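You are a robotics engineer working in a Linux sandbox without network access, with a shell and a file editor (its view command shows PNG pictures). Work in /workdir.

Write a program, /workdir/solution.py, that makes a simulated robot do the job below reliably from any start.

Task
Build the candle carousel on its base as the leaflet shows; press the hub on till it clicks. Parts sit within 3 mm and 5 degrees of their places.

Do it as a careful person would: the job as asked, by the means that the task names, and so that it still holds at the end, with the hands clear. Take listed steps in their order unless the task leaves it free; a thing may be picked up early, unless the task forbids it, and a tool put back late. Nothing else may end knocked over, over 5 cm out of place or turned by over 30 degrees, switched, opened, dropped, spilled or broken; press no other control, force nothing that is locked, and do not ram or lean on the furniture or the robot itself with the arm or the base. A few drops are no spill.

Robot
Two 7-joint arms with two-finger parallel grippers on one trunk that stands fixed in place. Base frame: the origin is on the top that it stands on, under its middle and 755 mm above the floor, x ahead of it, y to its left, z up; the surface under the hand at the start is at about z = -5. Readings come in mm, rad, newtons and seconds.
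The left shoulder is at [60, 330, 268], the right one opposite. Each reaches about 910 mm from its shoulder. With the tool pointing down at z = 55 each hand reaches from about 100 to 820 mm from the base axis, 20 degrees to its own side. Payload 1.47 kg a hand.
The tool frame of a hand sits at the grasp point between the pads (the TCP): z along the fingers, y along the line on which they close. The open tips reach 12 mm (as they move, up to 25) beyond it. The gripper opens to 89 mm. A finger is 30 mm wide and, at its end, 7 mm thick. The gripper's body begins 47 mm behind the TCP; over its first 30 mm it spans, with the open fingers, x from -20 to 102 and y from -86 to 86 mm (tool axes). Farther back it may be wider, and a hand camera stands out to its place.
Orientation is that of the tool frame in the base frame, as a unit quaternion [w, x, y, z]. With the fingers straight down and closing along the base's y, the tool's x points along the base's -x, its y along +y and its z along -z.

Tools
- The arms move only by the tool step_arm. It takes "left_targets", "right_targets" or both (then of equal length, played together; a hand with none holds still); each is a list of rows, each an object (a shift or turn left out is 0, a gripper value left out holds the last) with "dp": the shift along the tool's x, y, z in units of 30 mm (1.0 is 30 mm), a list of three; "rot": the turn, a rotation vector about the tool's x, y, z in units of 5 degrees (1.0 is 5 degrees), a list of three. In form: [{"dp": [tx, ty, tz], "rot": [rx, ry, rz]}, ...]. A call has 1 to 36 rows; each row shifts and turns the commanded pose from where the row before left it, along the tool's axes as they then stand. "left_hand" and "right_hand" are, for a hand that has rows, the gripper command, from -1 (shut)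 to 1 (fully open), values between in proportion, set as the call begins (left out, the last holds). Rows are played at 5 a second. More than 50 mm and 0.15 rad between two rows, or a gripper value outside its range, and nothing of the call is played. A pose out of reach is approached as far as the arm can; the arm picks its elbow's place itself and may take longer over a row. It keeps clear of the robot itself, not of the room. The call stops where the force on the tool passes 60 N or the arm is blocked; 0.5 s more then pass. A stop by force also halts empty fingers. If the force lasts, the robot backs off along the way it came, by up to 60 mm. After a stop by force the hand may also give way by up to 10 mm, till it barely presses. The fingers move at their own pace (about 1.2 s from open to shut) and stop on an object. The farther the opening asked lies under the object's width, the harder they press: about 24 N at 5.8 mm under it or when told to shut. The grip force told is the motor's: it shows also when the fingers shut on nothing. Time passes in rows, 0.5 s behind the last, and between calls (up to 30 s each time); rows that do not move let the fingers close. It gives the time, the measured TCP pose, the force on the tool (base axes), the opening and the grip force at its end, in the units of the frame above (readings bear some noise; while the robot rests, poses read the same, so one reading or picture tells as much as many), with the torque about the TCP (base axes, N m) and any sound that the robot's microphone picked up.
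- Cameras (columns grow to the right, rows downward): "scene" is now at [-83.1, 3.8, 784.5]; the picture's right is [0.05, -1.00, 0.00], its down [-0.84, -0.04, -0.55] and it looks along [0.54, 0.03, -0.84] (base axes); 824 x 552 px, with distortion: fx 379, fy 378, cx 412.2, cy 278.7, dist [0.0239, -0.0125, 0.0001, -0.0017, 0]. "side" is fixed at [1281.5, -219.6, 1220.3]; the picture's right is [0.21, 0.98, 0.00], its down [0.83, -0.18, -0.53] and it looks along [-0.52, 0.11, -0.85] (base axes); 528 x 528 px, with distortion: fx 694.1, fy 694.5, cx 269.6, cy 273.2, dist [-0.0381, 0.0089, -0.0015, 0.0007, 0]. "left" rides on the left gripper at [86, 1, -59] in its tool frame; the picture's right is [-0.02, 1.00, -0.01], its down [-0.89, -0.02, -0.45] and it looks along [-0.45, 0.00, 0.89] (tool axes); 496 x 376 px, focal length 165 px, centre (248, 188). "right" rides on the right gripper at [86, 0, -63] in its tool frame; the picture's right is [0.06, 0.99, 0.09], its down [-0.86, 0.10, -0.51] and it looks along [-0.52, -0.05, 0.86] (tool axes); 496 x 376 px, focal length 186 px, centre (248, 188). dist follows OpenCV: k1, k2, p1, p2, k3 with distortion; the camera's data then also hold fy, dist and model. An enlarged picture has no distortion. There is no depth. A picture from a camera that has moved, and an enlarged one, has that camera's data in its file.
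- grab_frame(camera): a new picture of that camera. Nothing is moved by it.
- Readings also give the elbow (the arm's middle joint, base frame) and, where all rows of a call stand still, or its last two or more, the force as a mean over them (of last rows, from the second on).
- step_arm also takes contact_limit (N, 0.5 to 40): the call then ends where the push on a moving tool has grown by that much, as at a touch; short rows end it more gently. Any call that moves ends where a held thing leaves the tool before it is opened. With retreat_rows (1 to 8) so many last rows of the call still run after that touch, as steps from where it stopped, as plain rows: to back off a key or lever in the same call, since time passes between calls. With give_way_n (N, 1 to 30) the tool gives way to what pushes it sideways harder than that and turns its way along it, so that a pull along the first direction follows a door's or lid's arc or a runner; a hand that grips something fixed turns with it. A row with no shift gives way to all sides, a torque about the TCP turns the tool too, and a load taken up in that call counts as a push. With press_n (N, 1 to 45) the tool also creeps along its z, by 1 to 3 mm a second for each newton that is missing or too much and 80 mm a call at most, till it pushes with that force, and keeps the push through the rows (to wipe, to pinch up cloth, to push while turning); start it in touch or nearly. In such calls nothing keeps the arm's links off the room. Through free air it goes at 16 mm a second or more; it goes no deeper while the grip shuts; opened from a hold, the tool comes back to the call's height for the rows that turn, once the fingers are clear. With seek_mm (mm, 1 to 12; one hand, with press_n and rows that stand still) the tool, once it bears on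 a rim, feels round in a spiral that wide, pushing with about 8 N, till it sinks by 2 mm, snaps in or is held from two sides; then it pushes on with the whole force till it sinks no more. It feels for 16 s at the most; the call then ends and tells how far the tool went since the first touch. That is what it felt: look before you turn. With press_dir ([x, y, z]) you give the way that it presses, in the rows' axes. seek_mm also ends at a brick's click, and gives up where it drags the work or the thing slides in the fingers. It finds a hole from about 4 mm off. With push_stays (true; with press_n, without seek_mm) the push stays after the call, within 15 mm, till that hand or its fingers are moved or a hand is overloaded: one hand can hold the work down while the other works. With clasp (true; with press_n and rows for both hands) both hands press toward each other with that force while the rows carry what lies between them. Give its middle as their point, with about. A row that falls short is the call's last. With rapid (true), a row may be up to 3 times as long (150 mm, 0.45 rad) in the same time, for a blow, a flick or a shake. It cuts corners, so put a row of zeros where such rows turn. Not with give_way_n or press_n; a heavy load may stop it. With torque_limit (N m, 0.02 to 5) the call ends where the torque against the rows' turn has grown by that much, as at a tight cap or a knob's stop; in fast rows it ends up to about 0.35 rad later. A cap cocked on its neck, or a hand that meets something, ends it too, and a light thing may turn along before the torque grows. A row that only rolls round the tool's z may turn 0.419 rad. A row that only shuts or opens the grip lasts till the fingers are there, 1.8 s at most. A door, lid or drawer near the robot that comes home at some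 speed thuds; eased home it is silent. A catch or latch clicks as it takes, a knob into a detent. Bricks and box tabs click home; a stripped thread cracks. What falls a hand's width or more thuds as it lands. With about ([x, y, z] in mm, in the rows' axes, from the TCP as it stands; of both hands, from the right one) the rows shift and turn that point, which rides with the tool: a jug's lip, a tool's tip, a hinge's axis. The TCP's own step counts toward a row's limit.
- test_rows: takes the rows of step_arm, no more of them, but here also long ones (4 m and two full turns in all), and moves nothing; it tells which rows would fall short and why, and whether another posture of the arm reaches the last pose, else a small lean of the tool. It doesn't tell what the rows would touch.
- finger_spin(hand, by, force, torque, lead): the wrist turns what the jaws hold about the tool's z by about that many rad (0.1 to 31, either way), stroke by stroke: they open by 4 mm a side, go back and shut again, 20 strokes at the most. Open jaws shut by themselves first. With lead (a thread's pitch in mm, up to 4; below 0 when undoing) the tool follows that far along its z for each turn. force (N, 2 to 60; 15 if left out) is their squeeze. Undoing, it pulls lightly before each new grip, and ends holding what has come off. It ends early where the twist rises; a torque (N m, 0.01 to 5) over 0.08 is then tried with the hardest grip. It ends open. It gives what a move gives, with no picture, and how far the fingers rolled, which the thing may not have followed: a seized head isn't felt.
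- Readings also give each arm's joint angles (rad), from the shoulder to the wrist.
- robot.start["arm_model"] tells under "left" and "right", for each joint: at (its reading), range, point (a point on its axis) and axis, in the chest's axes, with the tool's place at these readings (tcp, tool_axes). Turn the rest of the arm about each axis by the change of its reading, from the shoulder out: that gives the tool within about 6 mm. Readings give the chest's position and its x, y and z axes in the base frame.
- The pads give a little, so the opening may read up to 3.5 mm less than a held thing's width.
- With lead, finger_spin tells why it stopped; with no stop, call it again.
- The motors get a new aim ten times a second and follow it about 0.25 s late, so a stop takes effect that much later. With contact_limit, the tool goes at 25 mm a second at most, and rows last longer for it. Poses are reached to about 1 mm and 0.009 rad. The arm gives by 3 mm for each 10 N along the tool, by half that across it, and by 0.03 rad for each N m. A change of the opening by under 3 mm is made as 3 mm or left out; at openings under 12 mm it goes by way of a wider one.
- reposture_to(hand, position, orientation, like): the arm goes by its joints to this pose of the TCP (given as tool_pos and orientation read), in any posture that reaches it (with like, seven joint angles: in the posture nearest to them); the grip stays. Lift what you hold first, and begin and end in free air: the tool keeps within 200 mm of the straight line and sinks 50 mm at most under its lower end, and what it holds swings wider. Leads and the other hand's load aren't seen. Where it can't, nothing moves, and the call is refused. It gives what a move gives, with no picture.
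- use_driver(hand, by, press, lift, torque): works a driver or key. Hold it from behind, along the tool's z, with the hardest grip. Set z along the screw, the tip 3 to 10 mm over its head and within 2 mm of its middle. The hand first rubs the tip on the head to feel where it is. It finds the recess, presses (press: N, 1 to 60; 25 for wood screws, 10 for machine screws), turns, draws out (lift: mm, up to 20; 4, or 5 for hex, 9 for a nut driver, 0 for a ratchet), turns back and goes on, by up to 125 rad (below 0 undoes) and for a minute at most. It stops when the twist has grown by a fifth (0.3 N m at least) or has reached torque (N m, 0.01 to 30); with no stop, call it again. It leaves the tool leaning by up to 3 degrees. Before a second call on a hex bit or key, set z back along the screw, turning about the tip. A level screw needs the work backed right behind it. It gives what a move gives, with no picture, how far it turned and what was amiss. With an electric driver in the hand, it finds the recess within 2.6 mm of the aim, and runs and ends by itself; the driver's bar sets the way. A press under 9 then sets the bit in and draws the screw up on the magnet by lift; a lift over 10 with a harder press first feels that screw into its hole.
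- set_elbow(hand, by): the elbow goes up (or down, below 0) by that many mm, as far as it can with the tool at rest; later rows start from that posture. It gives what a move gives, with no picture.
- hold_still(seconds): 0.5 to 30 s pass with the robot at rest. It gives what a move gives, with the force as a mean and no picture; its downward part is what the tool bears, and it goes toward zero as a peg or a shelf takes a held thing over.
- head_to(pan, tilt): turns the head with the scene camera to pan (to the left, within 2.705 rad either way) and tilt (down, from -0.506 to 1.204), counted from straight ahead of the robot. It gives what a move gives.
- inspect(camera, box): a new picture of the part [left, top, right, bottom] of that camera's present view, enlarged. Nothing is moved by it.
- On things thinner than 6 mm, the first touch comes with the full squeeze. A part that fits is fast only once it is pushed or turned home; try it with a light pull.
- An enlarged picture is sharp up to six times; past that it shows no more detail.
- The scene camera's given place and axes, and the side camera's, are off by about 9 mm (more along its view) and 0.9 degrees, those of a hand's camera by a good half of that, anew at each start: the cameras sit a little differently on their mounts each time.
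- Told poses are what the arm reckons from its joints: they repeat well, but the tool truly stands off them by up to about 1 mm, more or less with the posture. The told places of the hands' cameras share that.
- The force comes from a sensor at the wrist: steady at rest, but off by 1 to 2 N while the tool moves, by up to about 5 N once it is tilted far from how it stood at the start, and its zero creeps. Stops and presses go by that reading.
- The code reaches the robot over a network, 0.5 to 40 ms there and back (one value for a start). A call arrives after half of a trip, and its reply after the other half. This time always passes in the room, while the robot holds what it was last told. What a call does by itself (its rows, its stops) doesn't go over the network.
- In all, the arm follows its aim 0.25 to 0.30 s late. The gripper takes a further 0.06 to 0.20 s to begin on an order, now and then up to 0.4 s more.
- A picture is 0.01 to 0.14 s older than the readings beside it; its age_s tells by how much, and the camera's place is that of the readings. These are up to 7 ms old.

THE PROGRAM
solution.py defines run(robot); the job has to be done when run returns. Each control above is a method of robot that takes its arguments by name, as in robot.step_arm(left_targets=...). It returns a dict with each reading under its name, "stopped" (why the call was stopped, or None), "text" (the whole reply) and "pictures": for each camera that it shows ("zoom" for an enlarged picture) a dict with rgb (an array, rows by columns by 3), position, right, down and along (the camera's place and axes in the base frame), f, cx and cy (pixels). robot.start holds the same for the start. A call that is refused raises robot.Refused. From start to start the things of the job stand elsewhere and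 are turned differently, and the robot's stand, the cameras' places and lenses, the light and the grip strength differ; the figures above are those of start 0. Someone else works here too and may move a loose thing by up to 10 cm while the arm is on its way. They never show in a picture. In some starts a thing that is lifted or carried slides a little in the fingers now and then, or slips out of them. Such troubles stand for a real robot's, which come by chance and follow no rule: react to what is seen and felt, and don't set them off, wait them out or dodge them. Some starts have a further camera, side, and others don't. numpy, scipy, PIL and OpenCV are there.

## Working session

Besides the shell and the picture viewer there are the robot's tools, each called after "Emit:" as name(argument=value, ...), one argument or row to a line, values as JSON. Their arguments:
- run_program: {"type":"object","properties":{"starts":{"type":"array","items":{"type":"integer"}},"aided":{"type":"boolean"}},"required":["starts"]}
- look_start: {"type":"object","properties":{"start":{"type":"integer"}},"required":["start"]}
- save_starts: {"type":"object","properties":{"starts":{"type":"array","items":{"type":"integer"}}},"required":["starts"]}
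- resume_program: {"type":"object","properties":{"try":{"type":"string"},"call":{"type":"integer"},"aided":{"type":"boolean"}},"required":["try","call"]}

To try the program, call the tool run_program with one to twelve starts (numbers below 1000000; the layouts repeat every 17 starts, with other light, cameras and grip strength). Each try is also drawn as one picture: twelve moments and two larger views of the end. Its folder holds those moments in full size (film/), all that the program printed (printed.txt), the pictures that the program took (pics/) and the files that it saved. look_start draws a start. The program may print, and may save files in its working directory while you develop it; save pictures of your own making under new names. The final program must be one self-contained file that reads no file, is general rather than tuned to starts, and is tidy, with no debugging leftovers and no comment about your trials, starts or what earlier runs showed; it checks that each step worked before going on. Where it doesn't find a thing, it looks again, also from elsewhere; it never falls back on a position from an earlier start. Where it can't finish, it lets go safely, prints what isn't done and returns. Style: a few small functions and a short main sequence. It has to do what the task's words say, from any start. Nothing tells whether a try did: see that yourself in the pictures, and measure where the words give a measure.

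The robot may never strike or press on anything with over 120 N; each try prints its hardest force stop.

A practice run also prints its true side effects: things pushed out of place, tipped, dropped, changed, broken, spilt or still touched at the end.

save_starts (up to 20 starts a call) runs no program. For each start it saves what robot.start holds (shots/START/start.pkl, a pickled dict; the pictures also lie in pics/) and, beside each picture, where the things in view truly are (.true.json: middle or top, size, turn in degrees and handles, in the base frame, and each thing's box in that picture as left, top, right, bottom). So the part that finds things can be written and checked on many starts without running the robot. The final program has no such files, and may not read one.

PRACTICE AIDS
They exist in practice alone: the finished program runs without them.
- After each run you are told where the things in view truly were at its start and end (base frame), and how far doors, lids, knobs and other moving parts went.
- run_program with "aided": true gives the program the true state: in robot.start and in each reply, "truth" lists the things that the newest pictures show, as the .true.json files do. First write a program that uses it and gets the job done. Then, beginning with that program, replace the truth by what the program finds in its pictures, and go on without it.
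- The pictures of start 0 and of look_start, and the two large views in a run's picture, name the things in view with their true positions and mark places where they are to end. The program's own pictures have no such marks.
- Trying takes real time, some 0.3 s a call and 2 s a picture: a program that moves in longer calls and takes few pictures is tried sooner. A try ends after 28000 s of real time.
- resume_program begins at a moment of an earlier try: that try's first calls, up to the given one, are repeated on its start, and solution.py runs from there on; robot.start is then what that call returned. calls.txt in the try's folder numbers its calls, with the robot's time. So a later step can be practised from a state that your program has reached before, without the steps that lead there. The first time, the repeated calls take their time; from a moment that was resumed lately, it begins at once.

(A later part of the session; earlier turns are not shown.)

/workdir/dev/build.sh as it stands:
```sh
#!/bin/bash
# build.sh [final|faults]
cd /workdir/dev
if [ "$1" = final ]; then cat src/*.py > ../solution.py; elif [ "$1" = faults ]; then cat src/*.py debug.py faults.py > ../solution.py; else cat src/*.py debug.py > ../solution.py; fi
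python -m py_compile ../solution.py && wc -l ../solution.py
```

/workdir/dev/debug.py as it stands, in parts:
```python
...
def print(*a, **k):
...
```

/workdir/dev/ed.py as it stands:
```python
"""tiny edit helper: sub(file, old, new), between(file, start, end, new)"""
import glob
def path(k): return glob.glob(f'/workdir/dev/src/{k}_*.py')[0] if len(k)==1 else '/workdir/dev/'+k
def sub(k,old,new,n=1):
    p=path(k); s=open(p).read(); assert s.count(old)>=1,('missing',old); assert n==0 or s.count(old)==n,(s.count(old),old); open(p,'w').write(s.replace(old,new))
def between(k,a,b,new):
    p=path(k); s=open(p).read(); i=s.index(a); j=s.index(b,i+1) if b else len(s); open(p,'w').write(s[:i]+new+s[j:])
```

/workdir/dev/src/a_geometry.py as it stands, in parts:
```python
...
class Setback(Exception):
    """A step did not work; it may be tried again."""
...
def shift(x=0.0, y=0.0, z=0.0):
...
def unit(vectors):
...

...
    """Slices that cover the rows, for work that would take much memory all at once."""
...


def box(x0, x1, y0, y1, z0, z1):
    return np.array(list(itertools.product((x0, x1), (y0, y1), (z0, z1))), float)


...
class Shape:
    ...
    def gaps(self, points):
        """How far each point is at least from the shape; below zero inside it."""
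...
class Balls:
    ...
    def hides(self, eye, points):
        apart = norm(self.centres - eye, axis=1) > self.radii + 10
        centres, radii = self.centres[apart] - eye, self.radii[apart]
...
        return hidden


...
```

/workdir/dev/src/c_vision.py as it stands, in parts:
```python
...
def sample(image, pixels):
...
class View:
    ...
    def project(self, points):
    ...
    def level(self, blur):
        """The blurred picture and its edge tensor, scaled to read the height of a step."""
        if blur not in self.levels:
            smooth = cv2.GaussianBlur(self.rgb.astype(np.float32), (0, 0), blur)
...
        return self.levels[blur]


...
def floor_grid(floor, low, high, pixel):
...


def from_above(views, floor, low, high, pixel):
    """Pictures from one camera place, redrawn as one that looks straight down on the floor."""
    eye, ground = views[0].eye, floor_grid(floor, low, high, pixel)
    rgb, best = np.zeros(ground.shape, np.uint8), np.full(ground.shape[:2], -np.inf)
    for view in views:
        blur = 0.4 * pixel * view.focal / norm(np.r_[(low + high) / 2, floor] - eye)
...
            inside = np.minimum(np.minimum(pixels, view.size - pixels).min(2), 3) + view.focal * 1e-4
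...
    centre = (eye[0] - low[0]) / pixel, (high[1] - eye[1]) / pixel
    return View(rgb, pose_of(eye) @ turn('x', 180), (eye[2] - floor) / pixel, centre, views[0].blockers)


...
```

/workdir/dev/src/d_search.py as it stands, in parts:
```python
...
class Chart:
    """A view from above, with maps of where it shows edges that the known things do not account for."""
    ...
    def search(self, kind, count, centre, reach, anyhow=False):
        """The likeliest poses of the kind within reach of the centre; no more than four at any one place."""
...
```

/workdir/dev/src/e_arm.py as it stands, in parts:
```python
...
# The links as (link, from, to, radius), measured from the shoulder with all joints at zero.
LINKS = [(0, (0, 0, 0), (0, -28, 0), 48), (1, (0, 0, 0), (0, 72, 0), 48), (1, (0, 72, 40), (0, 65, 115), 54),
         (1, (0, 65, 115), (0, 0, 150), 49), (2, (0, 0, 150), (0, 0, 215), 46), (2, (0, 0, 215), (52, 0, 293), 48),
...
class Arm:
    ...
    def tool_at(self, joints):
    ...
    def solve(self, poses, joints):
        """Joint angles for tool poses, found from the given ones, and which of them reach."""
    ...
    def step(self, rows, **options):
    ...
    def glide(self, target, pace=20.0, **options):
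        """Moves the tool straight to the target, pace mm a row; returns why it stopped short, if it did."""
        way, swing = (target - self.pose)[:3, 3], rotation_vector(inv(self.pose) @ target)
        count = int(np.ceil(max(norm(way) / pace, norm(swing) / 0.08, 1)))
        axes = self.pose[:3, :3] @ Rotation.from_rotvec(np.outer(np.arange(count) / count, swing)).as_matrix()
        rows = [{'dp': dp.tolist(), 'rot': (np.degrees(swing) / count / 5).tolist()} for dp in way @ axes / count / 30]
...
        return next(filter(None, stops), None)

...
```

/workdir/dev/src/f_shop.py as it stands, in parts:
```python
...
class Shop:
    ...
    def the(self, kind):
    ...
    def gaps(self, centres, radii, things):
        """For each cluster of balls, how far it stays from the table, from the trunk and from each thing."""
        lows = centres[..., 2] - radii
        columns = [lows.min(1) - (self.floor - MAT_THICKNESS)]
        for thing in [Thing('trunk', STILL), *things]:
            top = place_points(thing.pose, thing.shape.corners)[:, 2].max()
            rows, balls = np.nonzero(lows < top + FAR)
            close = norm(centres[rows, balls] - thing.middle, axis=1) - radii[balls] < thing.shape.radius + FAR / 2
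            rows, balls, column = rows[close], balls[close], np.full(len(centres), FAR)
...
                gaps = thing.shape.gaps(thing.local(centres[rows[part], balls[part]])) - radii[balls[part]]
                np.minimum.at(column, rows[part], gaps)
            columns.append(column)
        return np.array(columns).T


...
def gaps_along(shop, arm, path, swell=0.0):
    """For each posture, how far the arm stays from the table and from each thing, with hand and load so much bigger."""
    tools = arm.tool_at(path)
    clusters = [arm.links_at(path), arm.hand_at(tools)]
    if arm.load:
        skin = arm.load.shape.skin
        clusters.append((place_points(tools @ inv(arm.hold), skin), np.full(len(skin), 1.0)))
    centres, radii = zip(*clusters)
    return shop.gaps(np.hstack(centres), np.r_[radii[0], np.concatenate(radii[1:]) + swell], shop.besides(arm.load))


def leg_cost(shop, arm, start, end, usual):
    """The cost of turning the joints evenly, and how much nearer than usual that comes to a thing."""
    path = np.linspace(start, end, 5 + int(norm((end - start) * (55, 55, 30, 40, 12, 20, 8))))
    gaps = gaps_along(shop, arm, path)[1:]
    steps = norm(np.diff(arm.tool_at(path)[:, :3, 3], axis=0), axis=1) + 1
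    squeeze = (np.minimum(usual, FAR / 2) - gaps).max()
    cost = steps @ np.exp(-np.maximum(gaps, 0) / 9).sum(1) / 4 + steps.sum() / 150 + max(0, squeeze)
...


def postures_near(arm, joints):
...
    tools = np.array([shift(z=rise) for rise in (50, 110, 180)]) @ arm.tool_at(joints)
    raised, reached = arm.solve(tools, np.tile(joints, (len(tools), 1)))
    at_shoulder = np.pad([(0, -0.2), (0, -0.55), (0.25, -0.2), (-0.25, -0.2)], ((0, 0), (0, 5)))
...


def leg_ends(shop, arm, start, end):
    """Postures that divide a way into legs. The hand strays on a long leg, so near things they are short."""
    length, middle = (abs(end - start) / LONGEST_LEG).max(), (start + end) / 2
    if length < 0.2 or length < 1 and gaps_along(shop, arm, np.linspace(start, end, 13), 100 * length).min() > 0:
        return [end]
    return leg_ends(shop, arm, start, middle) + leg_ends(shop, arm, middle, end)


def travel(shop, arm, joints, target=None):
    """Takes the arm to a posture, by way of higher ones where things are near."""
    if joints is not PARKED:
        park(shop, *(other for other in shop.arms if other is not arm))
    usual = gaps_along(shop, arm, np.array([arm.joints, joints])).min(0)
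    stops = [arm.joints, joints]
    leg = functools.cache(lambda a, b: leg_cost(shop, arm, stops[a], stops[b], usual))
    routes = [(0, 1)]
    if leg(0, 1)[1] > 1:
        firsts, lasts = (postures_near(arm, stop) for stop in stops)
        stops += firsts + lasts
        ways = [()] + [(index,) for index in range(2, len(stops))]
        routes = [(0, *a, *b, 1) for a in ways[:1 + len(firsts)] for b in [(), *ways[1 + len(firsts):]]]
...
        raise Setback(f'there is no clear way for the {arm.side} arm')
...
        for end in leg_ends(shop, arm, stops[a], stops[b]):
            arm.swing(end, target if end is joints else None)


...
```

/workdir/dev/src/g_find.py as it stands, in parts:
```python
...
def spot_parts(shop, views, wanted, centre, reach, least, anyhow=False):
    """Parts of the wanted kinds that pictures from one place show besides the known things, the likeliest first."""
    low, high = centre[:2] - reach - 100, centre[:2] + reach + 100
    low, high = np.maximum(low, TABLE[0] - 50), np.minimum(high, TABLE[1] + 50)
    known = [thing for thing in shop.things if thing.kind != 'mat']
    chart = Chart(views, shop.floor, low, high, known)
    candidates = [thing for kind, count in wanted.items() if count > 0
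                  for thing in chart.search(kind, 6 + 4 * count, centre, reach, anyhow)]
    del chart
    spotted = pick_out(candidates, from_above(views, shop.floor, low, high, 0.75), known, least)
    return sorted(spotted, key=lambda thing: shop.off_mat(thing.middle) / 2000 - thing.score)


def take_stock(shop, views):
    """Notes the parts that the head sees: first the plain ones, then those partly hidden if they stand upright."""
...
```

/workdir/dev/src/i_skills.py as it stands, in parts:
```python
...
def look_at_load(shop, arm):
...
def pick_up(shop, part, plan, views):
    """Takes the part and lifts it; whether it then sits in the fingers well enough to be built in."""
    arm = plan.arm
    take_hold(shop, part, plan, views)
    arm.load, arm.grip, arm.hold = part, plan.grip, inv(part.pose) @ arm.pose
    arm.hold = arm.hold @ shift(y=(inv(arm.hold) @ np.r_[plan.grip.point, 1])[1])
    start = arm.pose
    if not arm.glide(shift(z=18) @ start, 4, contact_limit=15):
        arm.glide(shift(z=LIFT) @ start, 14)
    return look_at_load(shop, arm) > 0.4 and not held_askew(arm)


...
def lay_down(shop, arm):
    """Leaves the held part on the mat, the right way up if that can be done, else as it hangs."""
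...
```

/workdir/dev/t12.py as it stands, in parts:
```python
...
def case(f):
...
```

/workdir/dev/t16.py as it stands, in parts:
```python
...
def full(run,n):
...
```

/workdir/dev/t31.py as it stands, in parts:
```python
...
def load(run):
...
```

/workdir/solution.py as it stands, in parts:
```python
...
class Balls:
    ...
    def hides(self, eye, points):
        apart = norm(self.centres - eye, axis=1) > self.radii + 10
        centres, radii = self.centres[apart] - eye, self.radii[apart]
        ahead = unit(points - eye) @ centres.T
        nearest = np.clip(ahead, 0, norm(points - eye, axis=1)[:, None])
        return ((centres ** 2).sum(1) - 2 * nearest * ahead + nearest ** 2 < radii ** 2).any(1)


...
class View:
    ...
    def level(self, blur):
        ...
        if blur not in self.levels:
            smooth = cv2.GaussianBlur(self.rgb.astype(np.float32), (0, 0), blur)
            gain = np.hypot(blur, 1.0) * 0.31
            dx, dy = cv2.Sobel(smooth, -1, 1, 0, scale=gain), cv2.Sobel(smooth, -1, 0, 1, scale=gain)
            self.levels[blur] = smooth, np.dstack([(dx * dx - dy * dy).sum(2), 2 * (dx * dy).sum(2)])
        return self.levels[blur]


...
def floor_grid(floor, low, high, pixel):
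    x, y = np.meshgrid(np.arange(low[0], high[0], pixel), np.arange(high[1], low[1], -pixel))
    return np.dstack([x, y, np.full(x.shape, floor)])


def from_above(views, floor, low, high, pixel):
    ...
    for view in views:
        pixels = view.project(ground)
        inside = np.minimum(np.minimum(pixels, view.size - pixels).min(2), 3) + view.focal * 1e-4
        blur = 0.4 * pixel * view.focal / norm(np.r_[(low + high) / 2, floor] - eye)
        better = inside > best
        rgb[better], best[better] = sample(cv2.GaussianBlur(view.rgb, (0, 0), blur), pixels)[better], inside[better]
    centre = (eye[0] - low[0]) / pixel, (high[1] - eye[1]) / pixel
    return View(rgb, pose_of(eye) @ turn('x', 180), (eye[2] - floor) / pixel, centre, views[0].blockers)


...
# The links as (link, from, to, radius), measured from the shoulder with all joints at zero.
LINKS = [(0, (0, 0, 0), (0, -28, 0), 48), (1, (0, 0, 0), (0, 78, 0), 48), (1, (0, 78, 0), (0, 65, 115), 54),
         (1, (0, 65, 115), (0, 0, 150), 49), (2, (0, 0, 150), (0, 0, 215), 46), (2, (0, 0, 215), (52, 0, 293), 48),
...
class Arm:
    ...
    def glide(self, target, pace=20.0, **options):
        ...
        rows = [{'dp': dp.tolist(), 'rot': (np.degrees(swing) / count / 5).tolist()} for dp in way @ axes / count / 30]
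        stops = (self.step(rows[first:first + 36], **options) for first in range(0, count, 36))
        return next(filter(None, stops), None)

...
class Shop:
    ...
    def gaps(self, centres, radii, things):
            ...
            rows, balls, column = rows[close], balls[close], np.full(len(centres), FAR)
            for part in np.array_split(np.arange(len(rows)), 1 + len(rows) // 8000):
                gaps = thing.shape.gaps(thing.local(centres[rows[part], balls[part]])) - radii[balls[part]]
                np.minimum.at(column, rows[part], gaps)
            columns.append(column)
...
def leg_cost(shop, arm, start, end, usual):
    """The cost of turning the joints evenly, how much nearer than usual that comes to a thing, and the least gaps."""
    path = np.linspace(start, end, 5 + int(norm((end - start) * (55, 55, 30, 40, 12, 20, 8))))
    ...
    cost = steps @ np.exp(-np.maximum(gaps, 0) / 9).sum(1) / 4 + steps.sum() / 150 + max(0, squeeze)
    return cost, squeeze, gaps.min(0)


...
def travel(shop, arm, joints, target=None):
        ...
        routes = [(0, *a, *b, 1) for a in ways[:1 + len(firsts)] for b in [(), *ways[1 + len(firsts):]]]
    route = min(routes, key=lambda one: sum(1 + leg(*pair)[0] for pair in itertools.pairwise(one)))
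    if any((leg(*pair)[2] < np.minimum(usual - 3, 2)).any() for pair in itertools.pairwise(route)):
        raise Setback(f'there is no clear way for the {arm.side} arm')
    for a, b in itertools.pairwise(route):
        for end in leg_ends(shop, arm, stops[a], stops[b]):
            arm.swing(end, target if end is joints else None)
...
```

```bash
cd /workdir/dev && python - <<'EOF'
from ed import *
# memory
sub('a', """        ahead = unit(points - eye) @ centres.T
        nearest = np.clip(ahead, 0, norm(points - eye, axis=1)[:, None])
        return ((centres ** 2).sum(1) - 2 * nearest * ahead + nearest ** 2 < radii ** 2).any(1)
""", """        hidden = np.zeros(len(points), bool)
        for rows in batches(points, 1000):
            ahead = unit(points[rows] - eye) @ centres.T
            nearest = np.clip(ahead, 0, norm(points[rows] - eye, axis=1)[:, None])
            hidden[rows] = ((centres ** 2).sum(1) - 2 * nearest * ahead + nearest ** 2 < radii ** 2).any(1)
        return hidden
""")
sub('a', """def box(x0, x1,""", """def batches(rows, size):
    \"\"\"Slices that cover the rows, for work that would take much memory all at once.\"\"\"
    return [slice(first, first + size) for first in range(0, len(rows), size)]


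def box(x0, x1,""")
sub('c', """        pixels = view.project(ground)
        inside = np.minimum(np.minimum(pixels, view.size - pixels).min(2), 3) + view.focal * 1e-4
        blur = 0.4 * pixel * view.focal / norm(np.r_[(low + high) / 2, floor] - eye)
        better = inside > best
        rgb[better], best[better] = sample(cv2.GaussianBlur(view.rgb, (0, 0), blur), pixels)[better], inside[better]
""", """        smooth = cv2.GaussianBlur(view.rgb, (0, 0), 0.4 * pixel * view.focal / norm(np.r_[(low + high) / 2, floor] - eye))
        for rows in batches(ground, 100):
            pixels = view.project(ground[rows])
            inside = np.minimum(np.minimum(pixels, view.size - pixels).min(2), 3) + view.focal * 1e-4
            better = inside > best[rows]
            rgb[rows][better], best[rows][better] = sample(smooth, pixels)[better], inside[better]
""")
sub('c', """        smooth = cv2.GaussianBlur(view.rgb, (0, 0), 0.4 * pixel * view.focal / norm(np.r_[(low + high) / 2, floor] - eye))
""", """        blur = 0.4 * pixel * view.focal / norm(np.r_[(low + high) / 2, floor] - eye)
        smooth = cv2.GaussianBlur(view.rgb, (0, 0), blur)
""")
sub('c', """    x, y = np.meshgrid(np.arange(low[0], high[0], pixel), np.arange(high[1], low[1], -pixel))
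    return np.dstack([x, y, np.full(x.shape, floor)])
""", """    x, y = np.arange(low[0], high[0], pixel), np.arange(high[1], low[1], -pixel)
    return np.stack(np.broadcast_arrays(x, y[:, None], floor), 2, dtype=np.float32)
""")
sub('c', """            gain = np.hypot(blur, 1.0) * 0.31
            dx, dy = cv2.Sobel(smooth, -1, 1, 0, scale=gain), cv2.Sobel(smooth, -1, 0, 1, scale=gain)
            self.levels[blur] = smooth, np.dstack([(dx * dx - dy * dy).sum(2), 2 * (dx * dy).sum(2)])
""", """            gain, tensor = np.hypot(blur, 1.0) * 0.31, np.zeros_like(smooth[..., :2])
            for channel in np.moveaxis(smooth, 2, 0):
                dx, dy = cv2.Sobel(channel, -1, 1, 0, scale=gain), cv2.Sobel(channel, -1, 0, 1, scale=gain)
                tensor[..., 0] += dx * dx - dy * dy
                tensor[..., 1] += 2 * dx * dy
            self.levels[blur] = smooth, tensor
""")
sub('g', """    chart = Chart(views, shop.floor, low, high, known)
    candidates = [thing for kind, count in wanted.items() if count > 0
                  for thing in chart.search(kind, 6 + 4 * count, centre, reach, anyhow)]
""", """    chart = Chart(views, shop.floor, low, high, known)
    candidates = [thing for kind, count in wanted.items() if count > 0
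                  for thing in chart.search(kind, 6 + 4 * count, centre, reach, anyhow)]
    del chart
""")
sub('f', """        for part in np.array_split(np.arange(len(rows)), 1 + len(rows) // 8000):
""", """        for part in batches(rows, 4000):
""")
sub('e', """        stops = (self.step(rows[first:first + 36], **options) for first in range(0, count, 36))
""", """        stops = (self.step(rows[some], **options) for some in batches(rows, 36))
""")
# paths
sub('e', "(1, (0, 0, 0), (0, 78, 0), 48), (1, (0, 78, 0), (0, 65, 115), 54),", "(1, (0, 0, 0), (0, 72, 0), 48), (1, (0, 72, 40), (0, 65, 115), 54),")
between('f', 'def postures_near(', 'def leg_ends(', '''def postures_near(arm, joints):
    """Postures to go by: with the hand straight up, tipped back or swung at the shoulder, and with the arm raised."""
    tools = np.array([shift(z=rise) for rise in (50, 110, 180)]) @ arm.tool_at(joints)
    raised, reached = arm.solve(tools, np.tile(joints, (len(tools), 1)))
    at_shoulder = np.pad([(0, -0.2), (0, -0.55), (0.25, -0.2), (-0.25, -0.2)], ((0, 0), (0, 5)))
    return [*raised[reached], *(joints + at_shoulder), np.r_[joints[0], -0.2, joints[2], 1.4, joints[4:]]]


''')
sub('f', """    route = min(routes, key=lambda one: sum(1 + leg(*pair)[0] for pair in itertools.pairwise(one)))
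    if any((leg(*pair)[2] < np.minimum(usual - 3, 2)).any() for pair in itertools.pairwise(route)):
        raise Setback(f'there is no clear way for the {arm.side} arm')
    for a, b in itertools.pairwise(route):
""", """    costs = [sum(1 + leg(*pair)[0] for pair in itertools.pairwise(route)) for route in routes]
    if not np.isfinite(min(costs)):
        raise Setback(f'there is no clear way for the {arm.side} arm')
    for a, b in itertools.pairwise(routes[np.argmin(costs)]):
""")
sub('f', """    return cost, squeeze, gaps.min(0)
""", """    return (np.inf if (gaps < np.minimum(usual - 3, 2)).any() else cost), squeeze
""")
sub('f', '''    """The cost of turning the joints evenly, how much nearer than usual that comes to a thing, and the least gaps."""''',
 '''    """The cost of turning the joints evenly, and how much nearer than usual that comes to a thing."""''')
sub('i', """        if arm.load:
            lay_down(shop, arm)
""", """        if arm.load:
            arm.load.failures += 1
            lay_down(shop, arm)
""")
EOF
cat > t33.py <<'EOF'
from t31 import *
for run in sys.argv[1:]:
    shop,arm,D=load(run)
    def sw(j,t=None): print('  leg',j,arm.tool_at(j)[:3,3], gaps_along(shop,arm,np.linspace(arm.joints,j,15)).min().round(1)); arm.joints=j
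    arm.swing=sw
    travel(shop,arm,D['goal'],D['target'])
    print()
EOF
python t33.py 033_start220 033_start212; cat t20.py
```

```text
  leg [ 0.75  0.72  0.55  1.35 -1.    1.   -1.54] [440.94 274.06 191.74] 6.3
  leg [ 0.75  0.58  0.55  1.35 -1.    1.   -1.54] [443.81 276.75 287.16] 40.0
  leg [ 0.75  0.3   0.55  1.35 -1.    1.   -1.54] [420.95 255.35 475.11] 40.0
  leg [ 0.41  0.39  0.41  1.46 -0.49  1.13 -1.76] [569.87  53.52 296.17] 40.0
  leg [ 0.24  0.43  0.34  1.51 -0.23  1.2  -1.87] [590.09 -49.29 227.85] 27.7
  leg [ 0.07  0.47  0.27  1.56  0.03  1.26 -1.99] [ 588.35 -138.13  177.45] 26.4
  leg [-0.1   0.51  0.2   1.61  0.29  1.32 -2.1 ] [ 578.89 -211.73  144.98] 40.0
  leg [-0.27  0.56  0.14  1.66  0.55  1.39 -2.21] [ 572.7  -277.04  128.27] 30.6
  leg [-0.44  0.6   0.07  1.71  0.81  1.45 -2.32] [ 573.27 -345.89  123.48] 30.0
  leg [-0.61  0.64  0.    1.76  1.07  1.51 -2.43] [ 574.87 -429.8   125.88] 40.0

  leg [ 0.46 -0.13 -0.5   2.48  0.47  0.88  1.59] [ 435.75 -271.36  134.54] 16.3
  leg [ 0.01 -0.22 -0.13  2.54  0.62  0.98  1.83] [ 417.25 -274.72  158.18] 8.3
  leg [-0.44 -0.32  0.23  2.6   0.77  1.07  2.07] [ 401.2  -283.12  168.27] 11.8
  leg [-0.89 -0.41  0.6   2.65  0.92  1.17  2.31] [ 385.01 -297.64  154.33] 27.6

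from t12 import *
for f in sorted(glob.glob('stock/*.pk')):
    shop,_,views,_=case(f); take_stock(shop,views); s=int(f.split('start')[1][:-3])%17
    T=[t for t in tr.truth(s) if t['name'] in NAMES]
    def err(t): return min([norm(np.array(x['centre'][:2])-t.middle[:2]) for x in T if NAMES[x['name']]==t.kind],default=999)
    print(f[6:-3],len(shop.things)-3,' '.join(f'{t.kind[:2]}{t.score*100:.0f}'+('!' if err(t)>25 else '') for t in shop.things[3:]))
    w={k:c-sum(t.kind==k for t in shop.things) for k,c in PARTS.items()}
    for k in w:
        if w[k]: print('    ',[desc(t)+('!' if err(t)>25 else '') for t in spot_parts(shop,views,{k:15},shop.the('mat').middle,650,.35)[:3]])
```

```bash
cd /workdir/dev && python - <<'EOF'
from ed import *
sub('i',"return look_at_load(shop, arm) > 0.4 and","return look_at_load(shop, arm) > 0.28 and")
EOF
cat > t34.py <<'EOF'
from t12 import *
import resource,time
print('base',resource.getrusage(0).ru_maxrss//1024)
for f in sorted(glob.glob('stock/*.pk'))[:4]:
    shop,_,views,_=case(f); t=time.time(); take_stock(shop,views)
    print(f,len(shop.things)-3,' '.join(f'{t.kind[:2]}{t.score*100:.0f}' for t in shop.things[3:]),round(time.time()-t,1),resource.getrusage(0).ru_maxrss//1024)
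spot_parts(shop,views,{'vane':15},shop.the('mat').middle,650,.35); print(resource.getrusage(0).ru_maxrss//1024)
EOF
python t34.py
```

```text
base 82
stock/023_start12.pk 15 po89 tu87 va86 hu85 be84 va84 va84 va82 po81 fi81 va77 sn74 te71 va69 te69 18.0 221
stock/023_start13.pk 15 hu89 tu86 po86 va85 po85 va84 va82 va82 be79 va78 va76 te75 sn72 te70 fi61 17.2 221
stock/023_start14.pk 14 va92 hu91 po89 po86 va85 tu85 va83 va83 sn80 be80 te76 te70 va69 va59 24.2 228
stock/023_start16.pk 15 hu91 tu88 po86 be85 va84 po83 va83 va82 te81 va80 va79 te76 va71 sn67 fi57 16.7 228
251
```

```bash
cd /workdir/dev && ./build.sh; df -h /workdir | tail -1; du -sh ../runs
```

```text
2160 ../solution.py
/dev/vda        252G  8.6G   73G  11% /
6.5G	../runs
```

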